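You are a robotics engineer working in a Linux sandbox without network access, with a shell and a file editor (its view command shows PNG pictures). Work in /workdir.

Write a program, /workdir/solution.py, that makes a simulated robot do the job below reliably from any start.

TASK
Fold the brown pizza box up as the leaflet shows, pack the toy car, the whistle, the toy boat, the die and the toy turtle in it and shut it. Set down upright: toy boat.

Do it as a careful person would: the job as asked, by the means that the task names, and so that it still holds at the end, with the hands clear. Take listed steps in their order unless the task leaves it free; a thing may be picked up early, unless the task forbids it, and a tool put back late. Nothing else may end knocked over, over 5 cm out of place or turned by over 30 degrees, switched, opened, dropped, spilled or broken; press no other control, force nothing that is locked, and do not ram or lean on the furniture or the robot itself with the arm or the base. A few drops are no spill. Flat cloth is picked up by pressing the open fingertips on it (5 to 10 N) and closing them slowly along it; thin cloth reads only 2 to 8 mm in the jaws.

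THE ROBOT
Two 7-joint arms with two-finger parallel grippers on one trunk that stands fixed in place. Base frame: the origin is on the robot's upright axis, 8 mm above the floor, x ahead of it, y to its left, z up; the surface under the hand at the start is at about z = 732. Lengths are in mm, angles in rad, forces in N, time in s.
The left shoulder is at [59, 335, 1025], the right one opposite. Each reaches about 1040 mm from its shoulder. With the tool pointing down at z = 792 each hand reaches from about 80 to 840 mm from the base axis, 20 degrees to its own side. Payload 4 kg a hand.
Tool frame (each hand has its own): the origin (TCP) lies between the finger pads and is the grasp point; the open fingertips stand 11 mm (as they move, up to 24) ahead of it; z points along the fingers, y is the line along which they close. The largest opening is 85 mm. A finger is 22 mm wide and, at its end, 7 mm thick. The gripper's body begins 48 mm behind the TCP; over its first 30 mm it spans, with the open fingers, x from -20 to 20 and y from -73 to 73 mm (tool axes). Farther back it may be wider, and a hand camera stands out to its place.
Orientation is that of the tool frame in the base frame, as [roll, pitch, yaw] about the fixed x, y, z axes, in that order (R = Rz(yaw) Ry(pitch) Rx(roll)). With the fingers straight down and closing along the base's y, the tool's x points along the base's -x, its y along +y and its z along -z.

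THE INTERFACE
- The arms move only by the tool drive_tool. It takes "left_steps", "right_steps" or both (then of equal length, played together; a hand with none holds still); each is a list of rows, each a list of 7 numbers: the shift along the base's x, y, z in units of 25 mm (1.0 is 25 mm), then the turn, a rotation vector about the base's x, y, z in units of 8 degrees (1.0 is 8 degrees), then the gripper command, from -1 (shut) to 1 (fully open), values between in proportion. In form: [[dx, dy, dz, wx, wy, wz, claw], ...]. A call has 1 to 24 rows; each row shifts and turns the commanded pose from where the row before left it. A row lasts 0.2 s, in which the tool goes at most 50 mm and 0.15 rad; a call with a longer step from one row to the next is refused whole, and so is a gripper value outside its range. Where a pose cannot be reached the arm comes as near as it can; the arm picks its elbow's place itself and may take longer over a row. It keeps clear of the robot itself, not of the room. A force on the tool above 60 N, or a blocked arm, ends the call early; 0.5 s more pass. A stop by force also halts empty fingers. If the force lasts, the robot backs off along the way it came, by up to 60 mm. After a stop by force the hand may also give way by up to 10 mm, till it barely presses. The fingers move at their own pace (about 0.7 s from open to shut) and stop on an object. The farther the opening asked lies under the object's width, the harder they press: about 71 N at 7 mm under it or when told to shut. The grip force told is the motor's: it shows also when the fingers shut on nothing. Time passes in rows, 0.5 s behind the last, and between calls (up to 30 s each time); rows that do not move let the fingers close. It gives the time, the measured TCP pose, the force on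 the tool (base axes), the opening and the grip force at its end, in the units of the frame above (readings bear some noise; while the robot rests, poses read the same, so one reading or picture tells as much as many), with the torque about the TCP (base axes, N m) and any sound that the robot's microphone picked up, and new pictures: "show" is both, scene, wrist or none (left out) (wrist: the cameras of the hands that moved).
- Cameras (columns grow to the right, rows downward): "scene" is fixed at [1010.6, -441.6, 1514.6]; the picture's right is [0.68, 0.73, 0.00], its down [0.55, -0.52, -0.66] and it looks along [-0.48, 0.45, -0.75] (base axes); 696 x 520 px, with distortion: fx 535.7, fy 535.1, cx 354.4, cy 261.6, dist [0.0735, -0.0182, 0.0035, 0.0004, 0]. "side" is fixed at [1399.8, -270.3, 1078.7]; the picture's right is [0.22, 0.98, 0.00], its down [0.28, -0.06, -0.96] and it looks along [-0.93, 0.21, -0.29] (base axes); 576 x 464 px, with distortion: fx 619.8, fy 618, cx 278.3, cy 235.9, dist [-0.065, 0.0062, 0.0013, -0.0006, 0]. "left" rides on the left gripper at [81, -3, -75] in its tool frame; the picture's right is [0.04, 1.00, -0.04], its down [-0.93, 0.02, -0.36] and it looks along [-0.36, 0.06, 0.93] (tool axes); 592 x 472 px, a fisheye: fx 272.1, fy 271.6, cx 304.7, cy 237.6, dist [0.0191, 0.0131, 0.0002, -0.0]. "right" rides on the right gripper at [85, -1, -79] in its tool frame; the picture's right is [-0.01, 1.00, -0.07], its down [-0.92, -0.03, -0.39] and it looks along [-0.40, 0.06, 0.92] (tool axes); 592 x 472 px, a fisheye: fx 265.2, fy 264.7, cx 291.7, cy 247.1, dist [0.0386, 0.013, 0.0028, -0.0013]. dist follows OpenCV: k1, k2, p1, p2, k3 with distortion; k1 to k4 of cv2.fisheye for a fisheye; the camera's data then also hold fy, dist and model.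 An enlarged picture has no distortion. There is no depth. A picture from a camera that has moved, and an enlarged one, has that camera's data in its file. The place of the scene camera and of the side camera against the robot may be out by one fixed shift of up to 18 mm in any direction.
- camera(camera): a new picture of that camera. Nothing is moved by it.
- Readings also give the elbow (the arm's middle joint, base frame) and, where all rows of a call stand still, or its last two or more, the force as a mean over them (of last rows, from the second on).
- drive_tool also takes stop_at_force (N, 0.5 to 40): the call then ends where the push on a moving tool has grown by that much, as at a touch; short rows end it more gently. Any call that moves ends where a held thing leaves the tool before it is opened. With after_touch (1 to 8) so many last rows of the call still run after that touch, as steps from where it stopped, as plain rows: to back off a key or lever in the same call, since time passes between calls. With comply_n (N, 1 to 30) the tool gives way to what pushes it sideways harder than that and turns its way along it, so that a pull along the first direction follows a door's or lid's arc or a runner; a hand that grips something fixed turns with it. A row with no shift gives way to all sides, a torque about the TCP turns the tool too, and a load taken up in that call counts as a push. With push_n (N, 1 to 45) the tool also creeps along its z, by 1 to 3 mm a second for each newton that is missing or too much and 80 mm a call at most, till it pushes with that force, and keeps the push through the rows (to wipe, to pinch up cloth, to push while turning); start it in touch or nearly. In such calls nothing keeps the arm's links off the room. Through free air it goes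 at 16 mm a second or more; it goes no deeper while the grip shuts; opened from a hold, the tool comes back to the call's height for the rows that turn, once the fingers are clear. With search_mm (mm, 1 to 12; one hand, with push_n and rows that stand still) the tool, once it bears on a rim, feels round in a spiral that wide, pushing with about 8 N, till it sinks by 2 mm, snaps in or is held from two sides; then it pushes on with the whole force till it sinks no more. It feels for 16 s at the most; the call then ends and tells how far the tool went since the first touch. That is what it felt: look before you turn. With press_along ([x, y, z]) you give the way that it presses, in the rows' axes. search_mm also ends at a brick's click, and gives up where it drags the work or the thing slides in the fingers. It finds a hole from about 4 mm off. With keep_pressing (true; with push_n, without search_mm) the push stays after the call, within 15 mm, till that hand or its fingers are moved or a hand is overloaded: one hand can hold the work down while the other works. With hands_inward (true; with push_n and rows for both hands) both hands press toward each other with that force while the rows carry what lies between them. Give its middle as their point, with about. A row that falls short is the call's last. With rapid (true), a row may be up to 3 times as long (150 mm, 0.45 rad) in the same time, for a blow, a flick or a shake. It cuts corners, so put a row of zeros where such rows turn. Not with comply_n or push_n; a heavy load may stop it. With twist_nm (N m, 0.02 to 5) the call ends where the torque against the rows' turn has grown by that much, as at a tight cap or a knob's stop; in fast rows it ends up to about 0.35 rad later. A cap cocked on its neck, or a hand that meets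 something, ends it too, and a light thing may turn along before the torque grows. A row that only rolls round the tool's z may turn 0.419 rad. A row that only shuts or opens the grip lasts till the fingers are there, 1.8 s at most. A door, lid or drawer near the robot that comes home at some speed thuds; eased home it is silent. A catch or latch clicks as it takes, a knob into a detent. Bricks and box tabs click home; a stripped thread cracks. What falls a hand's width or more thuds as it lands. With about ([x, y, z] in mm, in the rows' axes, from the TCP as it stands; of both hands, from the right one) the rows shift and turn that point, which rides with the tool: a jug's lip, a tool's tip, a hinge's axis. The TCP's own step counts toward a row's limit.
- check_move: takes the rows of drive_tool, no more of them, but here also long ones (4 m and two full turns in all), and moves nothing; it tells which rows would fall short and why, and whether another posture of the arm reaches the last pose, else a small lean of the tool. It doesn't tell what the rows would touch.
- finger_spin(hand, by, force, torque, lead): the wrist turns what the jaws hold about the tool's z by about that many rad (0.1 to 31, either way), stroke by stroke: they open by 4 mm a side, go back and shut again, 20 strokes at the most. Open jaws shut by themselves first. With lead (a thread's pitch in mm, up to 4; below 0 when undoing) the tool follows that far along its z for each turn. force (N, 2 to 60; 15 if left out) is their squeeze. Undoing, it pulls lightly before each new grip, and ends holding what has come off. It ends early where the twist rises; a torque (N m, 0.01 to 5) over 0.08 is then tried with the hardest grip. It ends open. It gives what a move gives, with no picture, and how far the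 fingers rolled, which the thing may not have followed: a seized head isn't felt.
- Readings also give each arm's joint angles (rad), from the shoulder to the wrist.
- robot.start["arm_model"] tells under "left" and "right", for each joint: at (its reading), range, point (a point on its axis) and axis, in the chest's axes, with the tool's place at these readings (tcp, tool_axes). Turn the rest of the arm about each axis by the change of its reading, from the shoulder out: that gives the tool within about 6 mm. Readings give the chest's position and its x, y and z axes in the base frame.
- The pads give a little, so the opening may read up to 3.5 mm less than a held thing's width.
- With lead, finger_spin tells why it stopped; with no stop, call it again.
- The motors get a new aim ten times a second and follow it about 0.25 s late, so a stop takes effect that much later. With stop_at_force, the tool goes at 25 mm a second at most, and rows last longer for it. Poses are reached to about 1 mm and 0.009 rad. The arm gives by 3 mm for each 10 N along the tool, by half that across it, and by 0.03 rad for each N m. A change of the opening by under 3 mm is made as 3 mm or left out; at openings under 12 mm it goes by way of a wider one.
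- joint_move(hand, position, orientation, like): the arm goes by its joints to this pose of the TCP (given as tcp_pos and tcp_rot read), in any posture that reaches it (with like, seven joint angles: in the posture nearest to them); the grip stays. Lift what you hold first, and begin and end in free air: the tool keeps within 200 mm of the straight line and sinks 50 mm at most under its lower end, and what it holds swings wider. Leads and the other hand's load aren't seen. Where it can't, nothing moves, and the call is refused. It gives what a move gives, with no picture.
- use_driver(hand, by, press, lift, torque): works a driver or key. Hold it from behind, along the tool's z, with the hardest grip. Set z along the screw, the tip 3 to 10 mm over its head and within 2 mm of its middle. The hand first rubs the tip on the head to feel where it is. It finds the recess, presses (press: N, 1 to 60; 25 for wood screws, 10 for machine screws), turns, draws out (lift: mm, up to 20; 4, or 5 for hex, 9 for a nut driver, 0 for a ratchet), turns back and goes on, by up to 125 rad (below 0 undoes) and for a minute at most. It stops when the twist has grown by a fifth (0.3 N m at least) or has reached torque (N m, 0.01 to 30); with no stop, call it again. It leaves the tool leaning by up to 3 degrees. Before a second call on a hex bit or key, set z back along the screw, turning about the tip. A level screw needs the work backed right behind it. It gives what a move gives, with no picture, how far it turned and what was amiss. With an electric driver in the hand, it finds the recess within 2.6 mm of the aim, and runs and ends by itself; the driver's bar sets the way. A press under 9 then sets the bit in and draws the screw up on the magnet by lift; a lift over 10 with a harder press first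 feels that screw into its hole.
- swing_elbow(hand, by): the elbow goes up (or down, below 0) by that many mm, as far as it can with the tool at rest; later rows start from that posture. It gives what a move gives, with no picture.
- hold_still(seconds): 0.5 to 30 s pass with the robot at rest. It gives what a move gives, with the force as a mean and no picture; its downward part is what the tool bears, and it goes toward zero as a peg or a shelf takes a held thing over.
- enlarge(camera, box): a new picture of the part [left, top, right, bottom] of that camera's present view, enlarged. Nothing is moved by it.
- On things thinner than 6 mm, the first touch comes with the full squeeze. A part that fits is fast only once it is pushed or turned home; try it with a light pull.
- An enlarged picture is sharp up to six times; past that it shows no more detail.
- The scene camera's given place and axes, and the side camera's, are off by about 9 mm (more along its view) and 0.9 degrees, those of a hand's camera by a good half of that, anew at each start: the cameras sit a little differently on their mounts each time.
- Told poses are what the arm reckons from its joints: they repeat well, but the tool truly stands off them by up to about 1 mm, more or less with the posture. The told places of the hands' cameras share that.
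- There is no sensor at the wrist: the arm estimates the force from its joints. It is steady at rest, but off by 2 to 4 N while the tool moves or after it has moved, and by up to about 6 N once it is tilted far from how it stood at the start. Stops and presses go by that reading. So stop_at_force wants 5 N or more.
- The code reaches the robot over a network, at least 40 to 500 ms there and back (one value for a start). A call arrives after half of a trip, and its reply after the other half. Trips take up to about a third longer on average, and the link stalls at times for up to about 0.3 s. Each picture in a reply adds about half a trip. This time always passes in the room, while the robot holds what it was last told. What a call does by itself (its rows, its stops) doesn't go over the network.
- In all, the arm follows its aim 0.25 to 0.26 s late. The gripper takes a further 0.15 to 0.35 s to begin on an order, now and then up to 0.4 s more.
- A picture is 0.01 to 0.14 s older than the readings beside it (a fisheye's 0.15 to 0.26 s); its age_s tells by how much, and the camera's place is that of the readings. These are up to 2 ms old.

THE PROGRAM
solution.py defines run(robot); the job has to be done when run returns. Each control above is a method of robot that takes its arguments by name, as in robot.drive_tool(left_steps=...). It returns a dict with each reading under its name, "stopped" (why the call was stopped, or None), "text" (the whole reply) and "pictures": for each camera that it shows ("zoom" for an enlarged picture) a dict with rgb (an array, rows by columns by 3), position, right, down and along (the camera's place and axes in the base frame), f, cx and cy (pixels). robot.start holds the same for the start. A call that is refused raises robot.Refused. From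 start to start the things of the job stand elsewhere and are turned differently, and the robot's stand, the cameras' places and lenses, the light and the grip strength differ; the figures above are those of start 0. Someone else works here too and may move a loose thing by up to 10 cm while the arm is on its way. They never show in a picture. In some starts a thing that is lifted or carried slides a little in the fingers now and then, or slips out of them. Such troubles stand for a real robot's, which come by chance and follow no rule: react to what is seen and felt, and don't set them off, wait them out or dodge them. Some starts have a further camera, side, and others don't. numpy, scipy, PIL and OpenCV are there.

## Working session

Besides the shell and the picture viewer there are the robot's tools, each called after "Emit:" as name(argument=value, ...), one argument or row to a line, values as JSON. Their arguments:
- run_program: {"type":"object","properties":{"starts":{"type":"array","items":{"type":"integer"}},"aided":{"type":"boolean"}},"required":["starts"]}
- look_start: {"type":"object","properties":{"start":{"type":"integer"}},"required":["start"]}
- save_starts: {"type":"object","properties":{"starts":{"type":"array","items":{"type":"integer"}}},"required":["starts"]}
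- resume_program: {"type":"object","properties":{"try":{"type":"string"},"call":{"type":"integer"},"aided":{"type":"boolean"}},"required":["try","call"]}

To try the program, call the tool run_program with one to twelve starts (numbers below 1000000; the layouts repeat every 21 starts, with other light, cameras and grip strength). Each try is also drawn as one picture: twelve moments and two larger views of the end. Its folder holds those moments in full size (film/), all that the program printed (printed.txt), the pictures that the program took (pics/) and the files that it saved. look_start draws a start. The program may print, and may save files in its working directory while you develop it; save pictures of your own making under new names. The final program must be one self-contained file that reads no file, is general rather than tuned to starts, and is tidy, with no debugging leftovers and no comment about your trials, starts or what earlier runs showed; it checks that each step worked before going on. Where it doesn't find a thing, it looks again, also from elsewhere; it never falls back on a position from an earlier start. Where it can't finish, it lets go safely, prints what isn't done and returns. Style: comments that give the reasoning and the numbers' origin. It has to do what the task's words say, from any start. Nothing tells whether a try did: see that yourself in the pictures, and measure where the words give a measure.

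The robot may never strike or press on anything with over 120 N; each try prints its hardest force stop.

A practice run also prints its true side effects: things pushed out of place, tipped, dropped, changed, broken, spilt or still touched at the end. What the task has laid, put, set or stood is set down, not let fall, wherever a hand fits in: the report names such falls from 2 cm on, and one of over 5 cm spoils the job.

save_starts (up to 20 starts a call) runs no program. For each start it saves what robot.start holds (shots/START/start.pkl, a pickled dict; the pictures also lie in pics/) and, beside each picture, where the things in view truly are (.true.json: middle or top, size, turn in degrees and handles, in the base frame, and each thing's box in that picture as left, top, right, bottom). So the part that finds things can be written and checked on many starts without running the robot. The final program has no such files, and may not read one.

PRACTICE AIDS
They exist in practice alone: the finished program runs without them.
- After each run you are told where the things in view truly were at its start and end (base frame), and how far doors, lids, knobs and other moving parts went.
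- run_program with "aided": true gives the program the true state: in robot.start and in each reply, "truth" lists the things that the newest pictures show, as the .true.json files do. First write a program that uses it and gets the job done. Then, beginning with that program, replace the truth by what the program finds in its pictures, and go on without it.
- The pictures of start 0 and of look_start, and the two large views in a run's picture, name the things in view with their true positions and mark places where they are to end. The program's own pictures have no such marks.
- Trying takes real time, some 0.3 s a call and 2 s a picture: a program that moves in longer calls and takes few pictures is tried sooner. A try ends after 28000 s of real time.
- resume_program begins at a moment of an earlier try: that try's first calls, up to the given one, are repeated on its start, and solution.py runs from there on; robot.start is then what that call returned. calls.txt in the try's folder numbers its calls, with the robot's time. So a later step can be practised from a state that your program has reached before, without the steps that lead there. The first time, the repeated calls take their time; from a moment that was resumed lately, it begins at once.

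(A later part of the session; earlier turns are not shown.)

```bash
cd /workdir && cat dev/debug.py; cat dev/ed.py; cat lg.sh; ls runs | tail -40
```

```text
# ======================= DEV ONLY =======================
import builtins, sys, pickle, traceback, time
np.set_printoptions(precision=1, suppress=True, linewidth=200)
def log(*a):
    with open('log.txt','a') as f: builtins.print(*a,file=f)
TRUE={'front wall':'front','wall top':'rim','inner wall':'inner','back wall':'back','lid':'lid','lid flap':'flap'}
for _w,_s in (('right',1),('left',-1)):
    for _n in ('side','front ear','back ear','lid wing'): TRUE[_w+' '+_n]=(_n.replace('lid ',''),_s)
def short(k): return k[:2] if isinstance(k,str) else ''.join(w[0] for w in k[0].split())+'+-'[k[1]<0]
def truth(r):
    t=r.get('truth') or []
    if isinstance(t,dict): t=t['things']
    return {x['name'].replace('brown pizza box ',''):x for x in t}
def angles(r):
    T=truth(r); b=T.get('brown pizza box')
    return (f"box{[round(v) for v in b['centre']]} {b['yaw']:.0f} t{b['tilt']} " if b else '')+' '.join(f"{short(k)}={T[n]['now']:.0f}" for n,k in TRUE.items() if n in T and abs(T[n]['now'])>0.6)
def caller():
    f=sys._getframe(2)
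    names=[]
    while f:
        if isinstance(f.f_locals.get('self'),Job) and f.f_code.co_name!='fold' and not f.f_code.co_name.startswith(('start','<','repeat','approach','done')): names.append(f.f_code.co_name)
        f=f.f_back
    return '<'.join(names[:2])
_take=Arms.take
def take(s,reply):
    _take(s,reply)
    extra=[l for l in reply['text'].split('\n') if l and not l.startswith(('left_','right_','chest','clock','left joints','right joints','truth','stops so far','hardest press'))]
    if extra: log('   !',' | '.join(extra)[:260])
Arms.take=take
_play=Arms.play
def play(s,hand,rows,*a,**k):
    try: return _play(s,hand,rows,*a,**k)
    finally:
        B=JOB.eyes.box
        if B is not None: log(f"  [{s.robot.n}] {caller()}",hand[0],B.local(s.tip(hand)),'err',(s.tip(hand)-s.pose(hand)[0])@B.axes,'F',s.force(hand)@B.axes,'oF',(s.force(OTHER[hand])@B.axes).round(),'g',s.opening(hand),s.joints(hand) if s.robot.fake else angles(s.reading))
        if any(n in caller() for n in SNAP): zoom(JOB.eyes)
Arms.play=play
_prepare=Arms.prepare
def parts(s,hand,q,rows,things):
    ch=s.chains[hand]; oth=s.balls(OTHER[hand]); W={}
    def put(n,v,i):
        if v<W.get(n,(20,))[0]: W[n]=(round(v),i)
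    for i,(p,R,g) in enumerate(rows):
        if q is None:
            re_=np.linalg.norm(p-WRIST*R[:,2]-ch.shoulder); b=p+HAND_BALLS[:,:3]@R.T
            put('far',735-re_,i); put('near',re_-243,i); d=s.leaflet.distance(b)-HAND_BALLS[:,3]; put('leaf%d'%d.argmin(),d.min(),i)
            if things: put('fing',2.5*things.distance(p+finger_points(g)@R.T).min(),i); d=things.distance(b)-HAND_BALLS[:,3]; d[:2]=99; put('ball%d'%d.argmin(),2.5*d.min(),i)
        else:
            q,m=ch.step(q,p,R); b=ch.balls(q); j=np.minimum(q-ch.limits[:,0],ch.limits[:,1]-q).argmin()+1; put('j%d'%j,m,i)
            if m<-30: break
            d=np.linalg.norm(b[:,None]-oth,axis=2)-RADII-RADII[:,None]; put('oth%d/%d'%np.unravel_index(d.argmin(),d.shape),d.min(),i)
            d=s.leaflet.distance(b)-RADII; put('leaf%d'%d.argmin(),d.min(),i); put('elb',(b[-1,2]-1050)/4,i)
    return min([v[0] for v in W.values()]+[20]),' '.join(f'{n}={v[0]}@{v[1]}' for n,v in sorted(W.items(),key=lambda x:x[1])[:3])+f' /{len(rows)}'
def why(s,hand,routes,things,touching=True,carrying=False):
    ch=s.chains[hand]; q=s.joints(hand); sw=[[]]+list(filter(None,(ch.swing(q,j) for j in (0,.4,-.4,.8,-.8)))); out=[]
    for i,legs in enumerate(routes):
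        first,*rest=itertools.chain(*legs); work=rows_along(first,[first]+rest,60 if touching else 15,.25); m,t=parts(s,hand,None,work,None if touching else things)
        if m<-20: out.append((m,f'why {i} work {t}')); continue
        best=(-999,'')
        for rows,_,_ in s.travels(hand,first,things,carrying):
            m2,t2=parts(s,hand,None,rows,things); m3,t3=max(parts(s,hand,([q]+w)[-1],rows+work,None) for w in sw)
            out.append((min(m,m2,m3)-(100 if 'j7=-' in t3 else 0)+m3/1000,f'why {i} work {t} travel {t2} arm {t3}'))
    for m,t in sorted(out,reverse=True)[:2]: log('      ',t)
def prepare(s,hand,routes,*a,**k):
    t=time.process_time(); routes,copy=itertools.tee(routes)
    try: r=_prepare(s,hand,routes,*a,**k)
    except Failed as e:
        log('   plan FAILED',caller(),hand,e)
        if 'clear way' in str(e): why(s,hand,list(copy),*a,**k)
        raise
    log('   plan',caller(),hand,'score %.0f rank %d rows %d swing %d'%s.score,'cpu %.1f'%(time.process_time()-t)); return r
Arms.prepare=prepare
class Counted:
    def __init__(s,r): s.r=r; s.n=0; s.start=r.start; s.Refused=r.Refused; s.fake=type(r).__name__=='Fake'
    def __getattr__(s,name):
        f=getattr(s.r,name)
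        def g(**k): s.n+=1; return f(**k)
        return g
def zoom(E): return E.close_up(E.box(0,60,30),290)
def trace(e): return ' > '.join(f'{f.name}:{f.lineno}' for f in traceback.extract_tb(e.__traceback__) if f.name not in('prepare','start','play','repeat'))
FIRST=0; SEEN={}; PICS={}
_picture=Eyes.picture
def picture(s,camera,reply=None):
    reply=reply or s.robot.camera(camera=camera); SEEN.update(truth(reply)); p=dict(*reply['pictures'].values()); p['png']=cv2.imencode('.png',p.pop('rgb'))[1]; PICS[camera]=p
    return _picture(s,camera,reply)
Eyes.picture=picture
def watched(name,tag,report):
    f=getattr(Eyes,name)
    def g(s,*a):
        SEEN.clear(); PICS.clear(); before=s.box and dict(origin=s.box.origin.copy(),yaw=s.box.yaw,folds=dict(s.box.folds),toys={n:(t.foot,t.yaw) for n,t in s.toys.items()},mounts=dict(s.mounts),foot=s.leaflet_foot); r='FAILED'; t=time.process_time()
        try: r=f(s,*a); return r
        finally:
            if PICS: pickle.dump(dict(tag=tag,args=[list(x) if x is TOYS else x for x in a],pics=PICS,truth=SEEN,reading={k:v for k,v in s.arms.reading.items() if k not in('pictures','truth')},**(before or {})),open(f'look{s.robot.n:03d}.pkl','wb'))
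            log(tag.upper(),s.robot.n,'%.0fs'%s.arms.reading['clock'],'cpu%.0f'%(time.process_time()-t),report(s,r,*a) if s.box else '', r if isinstance(r,str) else '')
            if s.calibrated: save_state()
    setattr(Eyes,name,g)
def box_report(s,r,expect=()):
    B=s.box; o=f"{B.origin} {wrapped(B.yaw):.1f} ag{np.round(np.array(getattr(s,'scores',0))*100)}"; b=SEEN.get('brown pizza box'); T={k:SEEN[n]['now'] for n,k in TRUE.items() if n in SEEN}
    if b: o+=f" err{(B.origin-b['centre'])[:2]} {wrapped(B.yaw-b['yaw']):.1f}"
    if isinstance(expect,(dict,tuple)): o+=''.join(f" {short(k)}={B.folds[k]:.0f}"+(f"/{T[k]:.0f}" if k in T else '') for k in PANELS if k in expect or k=='back' and B.folds[k])
    return o
def toy_report(s,r,names=TOYS):
    o=''
    for n in names:
        if n in s.toys:
            t=s.toys[n]; o+=f" {n[-4:]}{t.foot[:2].round()} {t.yaw:.0f}"; m=90 if n=='die' else 180
            if n in SEEN: o+=f" err{(t.foot-SEEN[n]['centre'])[:2].round()} {(t.yaw-SEEN[n]['yaw']+m/2)%m-m/2:.0f} t{SEEN[n]['tilt']}"
    return o+(f' s{s.scores:.2f}' if np.ndim(s.scores)==0 else '')+(f' MISSING {r}' if r else '')
for _n,_t,_r in (('first_look','first',box_report),('keep_view','view',box_report),('calibrate','cal',lambda s,r,*a:box_report(s,r,0)+toy_report(s,0)),('look','look',box_report),('find_toys','toys',toy_report),('funnel','funnel',lambda s,r:r)): watched(_n,_t,_r)
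class TrueEyes(Eyes):
    """for the kinematic stand-in only"""
    def first_look(s):
        T=truth(s.robot.start); b=T['brown pizza box']; s.box=Box([*b['centre'][:2],b['foot_top_z'][0]],b['yaw'])
        key=min(LAYOUTS,key=lambda k:np.hypot(k[0]-b['centre'][0],k[1]-b['centre'][1])); L=dict(LAYOUTS[key]); L.update(T)
        l=L['box leaflet']; s.leaflet_foot=vec(*l['centre'][:2],s.box.origin[2])-96*turn(Z,l['yaw'])[:,1]; s.leaflet=leaflet_block(s.leaflet_foot,l['yaw'])
        for n in TOYS: s.toys[n]=Toy(n,vec(*L[n]['centre'][:2],s.box.origin[2]),L[n]['yaw'])
    def keep_view(s,hand): pass
    def calibrate(s,table=None): s.calibrated=bool(table)
    def look(s,expect={}): s.box.folds.update(expect)
    def find_toys(s,names): return [n for n in names if n not in s.toys or s.box.folds["lid"]]
    def funnel(s): return vec(0,0,24)
def save_state():
    E=JOB.eyes; d={k:v for k,v in vars(E).items() if k not in('robot','arms','box','toys','views','last','whole_scene')}; W=E.whole_scene
    pickle.dump(dict(eyes=d,scene=({k:v for k,v in W.data.items() if k!='rgb'},W.robot.shape),box=(E.box.origin,E.box.yaw,E.box.folds),toys={n:(t.foot,t.yaw) for n,t in E.toys.items()},told=JOB.arms.told,model=MODEL,holds=JOB.holds,place=JOB.place and JOB.place.origin,clicks=JOB.arms.clicks),open(f'state{JOB.arms.robot.n:03d}.pkl','wb'))
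SNAP=()
_init=Job.__init__
def init(s,robot):
    global JOB; JOB=s; _init(s,robot)
Job.__init__=init
def resumed(robot):
    st=pickle.loads(STATE); robot.start['arm_model']=st['model']; robot.n=STATE_N
    global MODEL; MODEL=st['model']
    J=Job(robot); vars(J.eyes).update(st['eyes']); J.eyes.box=Box(*st['box']); J.eyes.toys={n:Toy(n,*v) for n,v in st['toys'].items()}
    J.eyes.whole_scene=Picture('scene',dict(st['scene'][0],rgb=np.zeros((*st['scene'][1],3),np.uint8)),J.arms,J.eyes.mounts); J.holds=st['holds']; J.arms.clicks=st['clicks']
    if st['place'] is not None: J.place=Box(st['place'],90)
    J.arms.told=st['told']; J.arms.leaflet=Blocks([J.eyes.leaflet]); return J
main=_run=run
def go_on(J,first):
    global FIRST,Job; FIRST=first; cls=Job; cls.__new__=lambda *a:J; cls.__init__=lambda *a:None; _run(J.arms.robot)
def run(robot):
    global MODEL; MODEL=robot.start.get('arm_model'); robot=Counted(robot)
    try: main(robot)
    except Failed as e:
        if robot.fake: raise
        log('STUCK',e,' > '.join(f'{f.name}:{f.lineno}' for f in traceback.extract_tb(e.__traceback__))); zoom(JOB.eyes)
def stepwise():
    _f=Arms.follow
    def follow(s,hand,way,step=40,**how):
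        r=False
        for p in way: r=_f(s,hand,[p],step,**how)
        return r
    Arms.follow=follow
"""tiny helper: sub(file, old, new); func(file, name, newtext) replaces a def (any indent)"""
import re
def P(f): return f if f.startswith('/') else '/workdir/dev/'+({'a':'src/a_head.py','b':'src/b_box.py','c':'src/c_arms.py','d':'src/d_eyes.py','e':'src/e_job.py'}.get(f,f))
def sub(f,old,new,n=1):
    s=open(P(f)).read(); assert s.count(old)==n,(s.count(old),old); open(P(f),'w').write(s.replace(old,new))
def func(f,name,new):
    s=open(P(f)).read(); m=list(re.finditer(r'^( *)def '+name+r'\(.*\n(?:(?:\1 .*)?\n)*',s,re.M)); assert len(m)==1,(name,len(m)); m=m[0]
    tail=len(m.group(0))-len(m.group(0).rstrip('\n'))
    open(P(f),'w').write(s[:m.start()]+(new.strip('\n')+'\n'*tail if new.strip() else '')+s[m.end():])
#!/bin/bash
# lg.sh run [from] [to]: the log between two call numbers, shortened
awk -v a=${2:-0} -v b=${3:-99999} '{ if (match($0,/^  \[[0-9]+\]/)) n=substr($0,4,RLENGTH-4)+0; else if ($0 ~ /^[A-Z]+ [0-9]+ /) n=$2+0; if (n>=a && n<=b) print }' runs/$1*/log.txt | grep -v "   plan [a-z]" | sed -E -e 's/ (s|fe|be)[+-]=(8[89]|9[01])//g' -e 's/ +/ /g' -e 's/\[ /[/g' -e 's/oF \[[^]]*\] //' | cut -c1-${W:-200}
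021_start4
022_start4
023_start4
024_start4
025_start4
026_start4
027_start6
028_start6
029_start6
030_start6
031_start6
032_start2
033_start2
034_start0
034_start12
034_start14
035_start12
036_start12
037_start12
038_start105
038_start115
038_start122
038_start124
041_start1016
041_start1021
041_start1028
041_start1032
041_start1036
041_start1039
042_start1032
043_start1032
044_start1028
045_start1036
046_start1009
046_start1012
046_start1013
046_start1014
046_start1017
046_start1019
047_start1013
```

```bash
cd /workdir && W=190 ./lg.sh 046_start1013 440 560 | head -70; ls runs/046_start1013 | tr '\n' ' '; echo; cat runs/047_start1013/log.txt | cut -c1-250; ls runs/047_start1013
```

```text
LOOK 443 673s cpu2 [563.9 -217. 731. ] 90.2 ag[61.] ba=42 
 [444] pack_toy<pack r [-38. -33.9 21.4] err [1. 0.8 -0.2] F [-1.9 -0.5 1.3] g 29.2 
 [445] pack_toy<pack r [-38. -34.4 9.8] err [1. 0.3 0.2] F [0. 1.2 -2. ] g 29.2 
 [446] pack_toy<pack r [-38.1 -33.8 9.5] err [0.9 1. -0.1] F [-0.8 1.5 -2.1] g 38.8 
 [447] pack_toy<pack r [-37.5 -33.9 72.7] err [1.5 0.9 1.1] F [0. 2.1 -0.4] g 38.8 
LOOK 451 681s cpu1 [563.9 -216.9 731. ] 90.2 ag[60.] ba=42 
TOYS 455 684s cpu1 rtle[596. -254.] 4 s0.87 
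 packed toy turtle [53.7 62.3]
 [456] hover<park l [361.1 161.7 319.7] err [0.5 -0.9 -0.3] F [0.7 1.7 -0.9] g 0.0 
 [458] hover<look_down r [45.2 0.1 230. ] err [0.2 0.3 0. ] F [-1.1 0.9 -2.1] g 0.0 
LOOK 462 692s cpu2 [564.2 -217. 731. ] 90.2 ag[56.] ba=42 
TOYS 466 694s cpu2 car[520. -184.] 352 stle[595. -180.] 0 boat[520. -260.] 176 die[556. -217.] 0 rtle[597. -254.] 4 s0.86 
 packed toy car [50.5 63. ]
 packed whistle [49.1 63.9]
 packed toy boat [56.8 62.7]
FUNNEL 470 698s cpu0 [10.3 -0.8 26.5] 
 packed die [12.2 13.1]
 packed toy turtle [53.7 62.3]
 [471] hover<park r [-328.5 114.7 250. ] err [1.1 -0.7 0. ] F [-0.5 1.1 0.6] g 0.0 
 [472] hold_front<tuck_lid l [53. -79.6 79.9] err [1. -1.6 -0.1] F [0.2 1.8 -1.9] g 36.4 
LOOK 476 706s cpu2 [564.5 -216.9 731. ] 90.0 ag[55.] ba=40 
 [477] hold_front<tuck_lid l [52.5 -79.7 30.6] err [0.3 -2.1 0.6] F [1.7 2.7 -0.7] g 36.4 
 [478] pinch<hold_front l [53.3 -79.3 29.9] err [1.1 -1.7 -0.1] F [1.4 2.8 -0.3] g 9.6 
LOOK 482 710s cpu2 [564.4 -217. 731. ] 89.9 ag[53.] ba=40 
 [486] tuck_lid<shut r [-118.9 209.8 87.1] err [1.1 0.1 -0.1] F [-2.3 1.2 1.9] g 0.0 
 [487] tuck_lid<shut r [-70.5 46.5 128.5] err [-0.5 -0.2 0.1] F [-2. 1.2 0.8] g 0.0 
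 [489] tuck_lid<shut r [-0.4 -30.9 102.3] err [-0.7 0.3 0.4] F [1.2 -0.6 2.4] g 71.2 
 [490] draw_back<let_go l [53.4 -79.2 29.7] err [1. -1.6 -0.3] F [2.9 1.3 -2.2] g 21.2 
 [491] draw_back<let_go l [98.9 -78.6 83.6] err [1.5 -1.3 -0. ] F [0.9 2. -0.6] g 21.6 
 [492] tuck_lid<shut r [0.2 -41. 77. ] err [-0.1 0. -0.2] F [1.3 -0.2 3.1] g 71.2 
 [494] back_up<tuck_lid l [110.8 167.2 109. ] err [0.8 -2.8 -1. ] F [0.3 0.9 -0.8] g 68.8 
 [495] back_up<tuck_lid l [-0.4 109.1 19.6] err [-0.4 -2.9 -0.4] F [0.5 0.5 -0.7] g 68.8 
 [496] back_up<tuck_lid l [1.1 91.6 19.2] err [1.1 -1.4 -0.8] F [0.1 1.4 -0.6] g 68.8 
 [497] tuck_lid<shut r [0.3 -36. 75.6] err [-0.1 -1.2 0.5] F [0.1 -2.1 2.6] g 57.2 
 [498] tuck_lid<shut r [-0.6 -40.5 58.1] err [-0.9 -1.3 3.2] F [-3.2 -4.6 6.2] g 59.6 
 [499] tuck_lid<shut r [-0. -43. 49.7] err [-0.4 1. 0.1] F [-0.3 -0.3 2.9] g 68.0 
 [500] tuck_lid<shut l [0.3 110.5 19.8] err [0.3 -2.5 -0.2] F [-0.4 1. 0.1] g 68.8 
 [501] tuck_lid<shut l [0.6 141. 89.6] err [0.6 -2. -0.4] F [1.4 0. 0. ] g 68.8 
 [503] hover<park l [360. 162.3 319.9] err [0.2 -2.7 -0.1] F [-0.2 2. -1.6] g 0.0 
 [504] tuck_lid<shut r [0. -43.3 110.1] err [-0.3 0.7 0.5] F [-0.8 -0.2 0.4] g 68.0 
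 ! heard: thud, thud, thud, thud
 [505] hover<park r [-329.4 113.9 250.1] err [0.7 -0.1 0.1] F [1.3 1.3 -0.5] g 0.0 
TOYS 509 775s cpu2 car[520. -184.] 352 stle[596. -181.] -0 boat[520. -259.] 176 die[556. -217.] -0 rtle[597. -254.] 4 s0.00 MISSING ['toy car', 'whistle', 'toy boat', 'die', 'toy turtle'] 
LOOK 513 778s cpu2 [564.4 -217. 731. ] 89.9 ag[3. 17.] ba=87 li=94 FAILED
RETRY tuck_lid () the box is not to be seen is_shut:2012 > g:2130 > look:1037
 [514] hover<park l [360.2 162.5 319.9] err [0.4 -2.5 -0.1] F [-0.3 0.8 -0.4] g 0.0 
 [515] hover<park r [-330. 114.7 250.1] err [0.2 0.7 0.1] F [1.3 0.6 -1.4] g 0.0 
TOYS 519 784s cpu2 car[520. -184.] 352 stle[596. -181.] -0 boat[520. -259.] 176 die[556. -217.] -0 rtle[597. -254.] 4 s0.00 MISSING ['toy car', 'whistle', 'toy boat', 'die', 'toy turtle'] 
LOOK 523 787s cpu2 [564.4 -217. 731. ] 89.9 ag[3. 16.] ba=87 li=94 FAILED
RETRY tuck_lid () the box is not to be seen is_shut:2012 > g:2130 > look:1037
 [524] hover<park l [360.1 162.5 319.9] err [0.3 -2.5 -0.1] F [-0.4 0.7 -0.4] g 0.0 
 [525] hover<park r [-330. 114.5 250.2] err [0.2 0.5 0.2] F [1.3 0.5 -1.5] g 0.0 
TOYS 529 792s cpu2 car[520. -184.] 352 stle[596. -181.] -0 boat[520. -259.] 176 die[556. -217.] -0 rtle[597. -254.] 4 s0.00 MISSING ['toy car', 'whistle', 'toy boat', 'die', 'toy turtle'] 
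LOOK 533 795s cpu2 [564.4 -217. 731. ] 89.9 ag[4. 15.] ba=87 li=94 FAILED
RETRY tuck_lid () the box is not to be seen is_shut:2012 > g:2130 > look:1037
 [534] hover<park l [360.1 162.5 319.9] err [0.3 -2.5 -0.1] F [-0.4 0.8 -0.4] g 0.0 
 [535] hover<park r [-330. 114.5 250.2] err [0.2 0.5 0.2] F [1.3 0.6 -1.4] g 0.0 
TOYS 539 800s cpu2 car[520. -184.] 352 stle[596. -181.] -0 boat[520. -259.] 176 die[556. -217.] -0 rtle[597. -254.] 4 s0.00 MISSING ['toy car', 'whistle', 'toy boat', 'die', 'toy turtle'] 
LOOK 543 803s cpu2 [564.4 -217. 731. ] 89.9 ag[4. 14.] ba=87 li=94 FAILED
RETRY tuck_lid () the box is not to be seen is_shut:2012 > g:2130 > look:1037
 [544] hover<park l [360.1 162.5 319.9] err [0.3 -2.5 -0.1] F [-0.5 0.8 -0.3] g 0.0 
 [545] hover<park r [-330. 114.5 250.2] err [0.2 0.5 0.2] F [1.3 0.7 -1.4] g 0.0 
TOYS 549 808s cpu2 car[520. -184.] 352 stle[596. -181.] -0 boat[520. -259.] 176 die[556. -217.] -0 rtle[597. -254.] 4 s0.00 MISSING ['toy car', 'whistle', 'toy boat', 'die', 'toy turtle'] 
LOOK 553 811s cpu2 [564.4 -217. 731. ] 89.9 ag[3. 15.] ba=87 li=94 FAILED
RETRY tuck_lid () the box is not to be seen is_shut:2012 > g:2130 > look:1037
 [554] hover<park l [360.1 162.5 319.9] err [0.3 -2.5 -0.1] F [-0.4 0.8 -0.3] g 0.0 
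 [555] hover<park r [-330. 114.5 250.2] err [0.2 0.5 0.2] F [1.4 0.7 -1.4] g 0.0 
calls.txt film film.png log.txt look004.pkl look010.pkl look014.pkl look017.pkl look026.pkl look030.pkl look036.pkl look042.pkl look054.pkl look058.pkl look066.pkl look072.pkl look084.pkl look092.pkl look098.pkl look106.pkl look114.pkl look122.pkl look128.pkl look136.pkl look144.pkl look150.pkl look158.pkl look164.pkl look174.pkl look190.pkl look195.pkl look200.pkl look222.pkl look238.pkl look251.pkl look256.pkl look276.pkl look289.pkl look295.pkl look301.pkl look307.pkl look315.pkl look323.pkl look327.pkl look331.pkl look337.pkl look345.pkl look353.pkl look357.pkl look361.pkl look368.pkl look376.pkl look384.pkl look388.pkl look392.pkl look396.pkl look405.pkl look413.pkl look421.pkl look425.pkl look429.pkl look435.pkl look443.pkl look451.pkl look455.pkl look462.pkl look466.pkl look470.pkl look476.pkl look482.pkl look509.pkl look513.pkl look519.pkl look523.pkl look529.pkl look533.pkl look539.pkl look543.pkl look549.pkl look553.pkl pics printed.txt solution.py state026.pkl state030.pkl state036.pkl state042.pkl state054.pkl state058.pkl state066.pkl state072.pkl state084.pkl state092.pkl state098.pkl state106.pkl state114.pkl state122.pkl state128.pkl state136.pkl state144.pkl state150.pkl state158.pkl state164.pkl state174.pkl state190.pkl state195.pkl state200.pkl state222.pkl state238.pkl state251.pkl state256.pkl state276.pkl state289.pkl state295.pkl state301.pkl state307.pkl state315.pkl state323.pkl state327.pkl state331.pkl state337.pkl state345.pkl state353.pkl state357.pkl state361.pkl state368.pkl state376.pkl state384.pkl state388.pkl state392.pkl state396.pkl state405.pkl state413.pkl state421.pkl state425.pkl state429.pkl state435.pkl state443.pkl state451.pkl state455.pkl state462.pkl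 state466.pkl state470.pkl state476.pkl state482.pkl state509.pkl state513.pkl state519.pkl state523.pkl state529.pkl state533.pkl state539.pkl state543.pkl state549.pkl state553.pkl 
box[580, -219, 732] 91 t0 fr=89 ri=84 in=95 li=65 fl=75 fe+=90 w+=95 fe-=90 w-=89
box[580, -219, 732] 91 t0 fr=89 ri=84 in=95 li=65 fl=75 fe+=90 w+=95 fe-=90 w-=89
calls.txt
film
film.png
log.txt
pics
printed.txt
solution.py
```

```bash
cd /workdir && W=210 ./lg.sh 044_start1028 | tail -32; W=210 ./lg.sh 045_start1036 | tail -24
```

```text
 [484] hover<park r [-330.9 127. 250.1] err [-0.6 -1.1 0.1] F [-1.2 1.9 0.6] g 0.0 box[577, -134, 733] 90 t0 fl=70 w+=88 w-=88
 [485] hold_front<tuck_lid l [53.4 -76.7 79.5] err [1.4 1.3 -0.5] F [-2.1 2. -0.8] g 36.4 box[577, -134, 733] 90 t0 fr=89 ri=82 in=97 ba=40
LOOK 489 974s cpu2 [578.9 -134.6 731.7] 89.7 ag[57.] err[1.9 -0.6] -0.3 ba=40/40 
 [490] hold_front<tuck_lid l [53.1 -76.9 29.8] err [0.7 0.8 -0.2] F [-0.8 1.8 -2.6] g 36.4 box[577, -134, 733] 90 t0 fr=89 ri=82 in=97 ba=40
 [491] pinch<hold_front l [52.7 -76.1 29.9] err [0.3 1.6 -0.1] F [-1.1 1.8 -2.9] g 9.6 box[577, -134, 733] 90 t0 fr=90 ri=82 in=98 ba=40
LOOK 495 982s cpu2 [579. -133.9 731.7] 89.9 ag[56.] err[2. 0.1] -0.1 ba=40/40 
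 [499] tuck_lid<shut r [-119.3 209.7 87.3] err [0.7 -0. 0.1] F [-1.4 0.6 -1.4] g 0.0 box[577, -134, 733] 90 t0 fr=90 ri=82 in=98 fl=70 w-=88
 [500] tuck_lid<shut r [-70.2 47.1 128.7] err [-0.2 0.5 0.2] F [-1.7 1. 0.2] g 0.0 box[578, -134, 734] 90 t1 fr=90 ri=82 in=98 li=26 fl=70 w+=88 w-=88
 [502] tuck_lid<shut r [-0.2 -30.2 102.8] err [-0.5 0.9 0.8] F [-0.7 2.4 1.6] g 70.8 box[579, -135, 733] 91 t0 fr=90 ri=82 in=98 li=57 fl=78 w+=91 w-=88
 [503] draw_back<let_go l [52.1 -76.3 29.6] err [0.6 1.6 -0.4] F [-1.7 0.8 -2.2] g 25.6 box[578, -136, 733] 94 t0 fr=89 ri=82 in=97 li=58 fl=76 w+=97 w-=88
 [504] draw_back<let_go l [97.7 -76.3 82.7] err [1.2 1.6 -0.9] F [-2.5 2.4 -1.3] g 25.6 box[578, -135, 733] 94 t0 fr=89 ri=82 in=97 li=58 fl=76 w+=88 w-=88
 [505] tuck_lid<shut r [0. -40.2 76.7] err [-0.3 0.8 -0.5] F [-0.8 0.8 2.2] g 70.0 box[577, -136, 733] 94 t0 fr=89 ri=82 in=97 li=71 fl=74 w+=88 w-=88
 [507] back_up<tuck_lid l [110.9 171.2 109.5] err [0.9 1.2 -0.5] F [0.3 1.9 -0.6] g 70.0 box[577, -136, 733] 94 t0 fr=89 ri=82 in=97 li=71 fl=74 w+=88 w-=88
 [508] back_up<tuck_lid l [0.1 112.7 19.5] err [0.1 0.7 -0.5] F [-0.3 0.7 -1.2] g 70.0 box[577, -136, 733] 94 t0 fr=89 ri=82 in=97 ba=91 li=71 fl=74 w-=88
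 [509] back_up<tuck_lid l [0.8 95.2 20.3] err [0.8 2.2 0.3] F [-0.2 3.1 -1.6] g 70.4 box[580, -136, 733] 93 t0 fr=89 ri=82 in=97 ba=90 li=71 fl=78 w-=88
 [510] tuck_lid<shut r [-0.4 -35.1 75.2] err [-0.7 -0.3 0.1] F [-0.6 -2.4 0.9] g 57.6 box[580, -136, 733] 93 t0 fr=89 ri=82 in=97 ba=85 li=77 fl=108 w-=88
 [511] tuck_lid<shut r [-0.3 -39.3 58. ] err [-0.6 -0.2 2.3] F [-2.4 -2.2 4.1] g 59.2 box[579, -137, 733] 92 t0 fr=89 ri=82 in=97 ba=86 li=86 fl=103
 [512] tuck_lid<shut r [0.5 -43.3 50.5] err [0.1 0.7 0.9] F [0.3 1.5 -1.8] g 68.4 box[584, -137, 733] 92 t0 fr=89 ri=82 in=97 ba=87 li=94 fl=86
 [513] tuck_lid<shut l [0.5 114.3 19.4] err [0.5 1.3 -0.6] F [-1. -0.4 0.2] g 70.0 box[584, -137, 733] 92 t0 fr=89 ri=82 in=97 ba=87 li=94 fl=86
 [514] tuck_lid<shut l [0.4 145. 90.3] err [0.4 2. 0.3] F [-2.2 -0.9 -0.6] g 70.0 box[584, -137, 733] 92 t0 fr=89 ri=82 in=97 li=94 fl=86 w+=88 w-=88
 [516] hover<park l [359.9 181.1 320.1] err [0.2 1.5 0.1] F [-1.4 -0.1 -2.3] g 0.0 box[584, -137, 733] 92 t0 fr=89 ri=82 in=97 li=94 fl=86 w+=88 w-=88
 [517] tuck_lid<shut r [0.2 -43.1 109.9] err [-0.2 0.9 0.3] F [-1.6 1.7 -0.6] g 68.4 box[584, -137, 733] 92 t0 fr=89 ri=82 in=97 li=94 fl=86 w+=88 w-=88
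 [518] hover<park r [-329.8 127.6 249. ] err [0.4 -0.8 -1. ] F [-1.5 1.2 -1.1] g 0.0 box[584, -137, 733] 92 t0 ba=87 li=94 w-=88
TOYS 522 1058s cpu2 car[536. -95.] 352 err[-6. 6.] -11 t0 stle[486. -133.] 4 err[-129. -38.] 3 t0 boat[535. -175.] 0 err[-8. 5.] -1 t0 die[570. -132.] 92 err[-6. 4.] 0 t0 rtle[610. -158.] 20 err[-8. 2.] -3 t0 s
LOOK 526 1063s cpu1 [584.2 -138.7 731.7] 91.9 ag[66.] err[0.2 -1.7] -0.1 ba=88/87 li=90/94 
 [489] hold_front<tuck_lid l [53.2 -77.9 79. ] err [1.2 0.1 -1. ] F [-0. 1.8 -1.4] g 35.5 box[577, -140, 735] 90 t0 fr=89 ri=80 in=99 ba=42
LOOK 493 763s cpu4 [575.6 -139.4 733. ] 89.6 ag[50.] err[-1.4 0.6] -0.4 ba=42/42 
 [494] hold_front<tuck_lid l [52.5 -78.8 29.7] err [0.6 -0.6 -0.3] F [-1. 2.2 -0.2] g 35.5 box[577, -140, 735] 90 t0 fr=89 ri=80 in=99 ba=42
 [495] pinch<hold_front l [52.5 -78.9 29.3] err [0.6 -0.7 -0.7] F [-1.7 1.8 0.2] g 9.8 box[576, -140, 735] 90 t0 fr=90 ri=80 in=100 ba=42
LOOK 499 771s cpu4 [575.3 -139.4 733. ] 89.5 ag[51.] err[-0.7 0.6] -0.5 ba=40/42 
 [502] tuck_lid<shut r [-121. 209.1 87.4] err [-1. -0.6 0.1] F [1.4 1.1 0.5] g 0.0 box[576, -140, 735] 90 t0 fr=90 ri=80 in=100 fl=71 w-=90
 [503] tuck_lid<shut r [-70.8 46.4 127.9] err [-0.8 -0.2 -0.6] F [1.2 1.3 1.6] g 0.0 box[577, -140, 735] 90 t0 fr=90 ri=80 in=100 li=26 fl=71 w+=90 w-=90
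 [505] tuck_lid<shut r [-0. -31.5 102.8] err [-0.4 -0.3 0.9] F [0.2 0.7 1.9] g 71.8 box[577, -140, 735] 90 t0 fr=90 ri=80 in=101 li=58 fl=77 w+=92 w-=90
 [506] draw_back<let_go l [53.6 -78.2 29.1] err [1.6 0.2 -0.9] F [2.6 2.3 0.1] g 21.1 box[577, -141, 735] 92 t0 fr=89 ri=80 in=99 li=58 fl=76 w+=94 w-=90
 [507] draw_back<let_go l [97.9 -78.3 82.8] err [0.9 -0. -0.8] F [-0.8 0.9 -2.5] g 21.1 box[577, -140, 735] 92 t0 fr=89 ri=80 in=99 li=58 fl=76 w+=90 w-=90
 [508] tuck_lid<shut r [0.6 -41.3 77.9] err [0.3 -0.3 0.6] F [1.8 0.7 1.6] g 71.4 box[576, -140, 735] 92 t0 fr=89 ri=80 in=99 li=71 fl=74 w+=90 w-=90
 [510] back_up<tuck_lid l [111.7 170.4 110.1] err [1.7 0.4 0.1] F [-0.5 0.5 0.1] g 71.8 box[576, -140, 735] 92 t0 fr=89 ri=80 in=99 li=71 fl=74 w+=90 w-=90
 [511] back_up<tuck_lid l [1. 112.9 19.4] err [1. 0.9 -0.6] F [-0.2 -0.1 0. ] g 71.8 box[576, -140, 735] 92 t0 fr=89 ri=80 in=99 ba=90 li=71 fl=74 w-=90
 [512] back_up<tuck_lid l [1.7 93.3 19.7] err [1.7 0.3 -0.3] F [-1. 1.9 1. ] g 71.8 box[578, -140, 735] 92 t0 fr=89 ri=80 in=99 ba=90 li=71 fl=76 w-=90
 [513] tuck_lid<shut r [0.3 -35.7 75.9] err [-0.1 -0.9 0.8] F [2.2 -2.1 2.3] g 58.5 box[579, -140, 735] 92 t0 fr=89 ri=80 in=99 ba=85 li=77 fl=108 w-=90
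 [514] tuck_lid<shut r [0.5 -40.1 59.6] err [0.2 -1. 3.9] F [0.1 -2.9 5.9] g 59.3 box[578, -139, 735] 91 t0 fr=89 ri=80 in=99 ba=86 li=85 fl=104
 [515] tuck_lid<shut r [0.7 -44.2 54.3] err [0.3 -0. 0.3] F [0.8 -0.3 0.5] g 68.6 box[581, -140, 735] 91 t0 fr=89 ri=80 in=99 ba=86 li=89 fl=89
 [516] tuck_lid<shut l [1.6 113.2 19.9] err [1.6 0.2 -0.1] F [-0.3 1. -0.8] g 71.8 box[581, -140, 735] 91 t0 fr=89 ri=80 in=99 ba=86 li=89 fl=89
 [517] tuck_lid<shut l [2.4 143.6 90. ] err [2.4 0.6 -0. ] F [-0.2 0.6 0. ] g 71.8 box[581, -140, 735] 91 t0 fr=89 ri=80 in=99 li=89 fl=89 w-=89
 [519] hover<park l [361. 178.5 320. ] err [2.7 -0.1 -0. ] F [-0.9 2.9 0.4] g 0.0 box[581, -140, 735] 91 t0 fr=89 ri=80 in=99 li=89 fl=89 w-=89
 [520] tuck_lid<shut r [0.9 -44. 114. ] err [0.5 0.2 -0. ] F [1. 0.7 0.5] g 68.2 box[581, -140, 735] 91 t0 fr=89 ri=80 in=99 li=89 fl=89 w+=90 w-=89
 [521] hover<park r [-330.5 123.3 249.8] err [0.6 1. -0.2] F [1.8 -0.2 1.6] g 0.0 box[581, -140, 735] 91 t0 ba=86 li=89 w-=89
TOYS 525 837s cpu2 car[531. -99.] 172 err[-5. 2.] -9 t0 stle[476. -129.] 12 err[-136. -30.] 11 t0 boat[534. -181.] 180 err[-7. 1.] -0 t0 die[568. -136.] 88 err[-5. 2.] -4 t0 rtle[615. -162.] 276 err[-6. -0.] 4 
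LOOK 529 840s cpu1 [580.3 -141.4 733. ] 91.1 ag[60.] err[-0.7 -1.4] 0.1 ba=87/86 li=90/89 
```

```bash
cd /workdir && for r in runs/038* runs/041* runs/046*; do echo -n "$r: "; grep -E "^LOOK" $r/log.txt | grep -oE " (fl|w[+-]|s[+-])=[0-9/]+" | tr -d '\n'; echo; done; for r in runs/038* runs/041*; do echo -n "$r: "; grep -E "fold_flap" $r/log.txt | grep -oE " fl=[0-9]+" | tr -d '\n';  grep -E "tuck_lid<shut r" $r/log.txt | tail -1 | grep -oE "box.*"; done
```

```text
runs/038_start105:  s+=82/84 s-=82/82 s+=82/84 s-=88/90 fl=68/70 w+=58/58 w+=90/83 w-=60/58 w-=82/83 w-=82/83 w-=94/96
runs/038_start115:  s-=84/85 s+=84/83 s-=84/85 s+=90/90 fl=68/71 w+=58/57 w+=90/84 w-=58/58 w-=88/84
runs/038_start122:  s+=86/87 s-=88/85 s+=86/87 s-=90/90 fl=66/70 w+=54/58 w+=92/88 w-=58/58 w-=82/84 w-=82/84 w-=96/97
runs/038_start124:  s+=84/85 s-=84/82 s+=84/86 s-=88/90 fl=66/70 w+=58/58 w+=86/87 w+=84/87 w+=94/93 w-=58/58 w-=86/86 w-=86/86 w-=96/94
runs/041_start1016:  s-=84/86 s+=84/84 s-=86/86 s+=90/90 fl=70/71 w+=58/57 w+=96/95 w-=56/58 w-=94/93
runs/041_start1021:  s+=84/86 s-=82/83 s+=84/86 s-=92/90 fl=66/71 w+=60/58 w+=94/95 w-=56/58 w-=94/96
runs/041_start1028:  s-=84/83 s+=82/81 s-=82/84 s+=92/90 fl=66/71 w+=56/58 w+=88/88 w-=58/58 w-=84/88 w-=88/88
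runs/041_start1032:  s+=86/87 s-=84/84 s+=86/87 s-=88/90 fl=68/71 w+=58/58 w+=94/94 w-=58/58 w-=94/95 w+=94/94 w-=94/95 w+=94/94 w-=94/95 w+=94/94 w-=94/95 w+=94/94 w-=94/95
runs/041_start1036:  s-=84/85 s+=82/82 s-=84/85 s+=94/90 fl=64/71 w+=60/58 w+=88/90 w-=58/58 w-=90/90 w+=96/90 w-=86/89 w-=86/89 w-=86/89
runs/041_start1039:  s-=84/85 s+=86/86 s-=84/86 s+=90/90 fl=72/71 w+=58/58 w+=96/94 w-=58/58 w-=88/88
runs/046_start1009:  s+=84 s-=82 s+=84 s-=92 fl=64 w+=56 w+=88 w-=56 w-=90
runs/046_start1012:  s+=86 s-=84 s+=86 s-=88 fl=66 w+=58 w+=88 w-=58 w-=90
runs/046_start1013:  s+=86 s-=84 s+=86 s-=90 fl=70 w+=56 w+=94 w-=58 w-=88
runs/046_start1014:  s+=84 s-=86 s+=86 s-=90 fl=64 w+=58 w+=92 w-=56 w-=90
runs/046_start1017:  s+=84 s-=86 s+=84 s-=90 fl=66 w+=58 w+=94 w-=56 w-=84 w-=86 w-=94
runs/046_start1019:  s-=86 s+=84 s-=86 s+=90 s+=90 s+=90 fl=2 fl=0 fl=2 fl=0
runs/038_start105:  fl=125 fl=70 fl=70box[580, -135, 734] 94 t0 fr=89 ri=82 in=97 li=94 fl=85 fe+=90 s-=90 fe-=90 w-=96
runs/038_start115:  fl=124 fl=71 fl=71runs/038_start122:  fl=123 fl=70 fl=70box[568, -187, 733] 91 t0 fr=89 ri=81 in=98 li=94 fl=86 fe+=90 s-=90 fe-=90 w-=95
runs/038_start124:  fl=125 fl=70 fl=70box[579, -162, 737] 91 t0 fr=89 ri=82 in=97 li=94 fl=85 fe+=90 s-=90 fe-=90 w-=94
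runs/041_start1016:  fl=124 fl=71 fl=71box[586, -76, 742] 91 t0 fr=89 ri=80 in=99 li=95 fl=85 fe+=90 s-=89 fe-=90 w-=93
runs/041_start1021:  fl=125 fl=71 fl=71box[614, -153, 740] 88 t0 fr=89 ri=78 in=100 li=94 fl=85 fe+=90 s-=90 fe-=90 w-=96
runs/041_start1028:  fl=124 fl=71 fl=71runs/041_start1032:  fl=125 fl=71 fl=71box[639, -81, 750] 95 t0 fr=89 ri=84 in=95 li=57 fl=74 s+=89 w+=94 s-=90 w-=95
runs/041_start1036:  fl=124 fl=71 fl=71box[722, -143, 735] 80 t0 fr=89 ri=80 in=99 li=48 fl=72 fe+=90 s-=89 fe-=90 w-=89
runs/041_start1039:  fl=125 fl=71 fl=71box[562, -226, 736] 90 t0 fr=89 ri=80 in=99 li=94 fl=85 fe+=90 s-=89 fe-=90 w-=88
```

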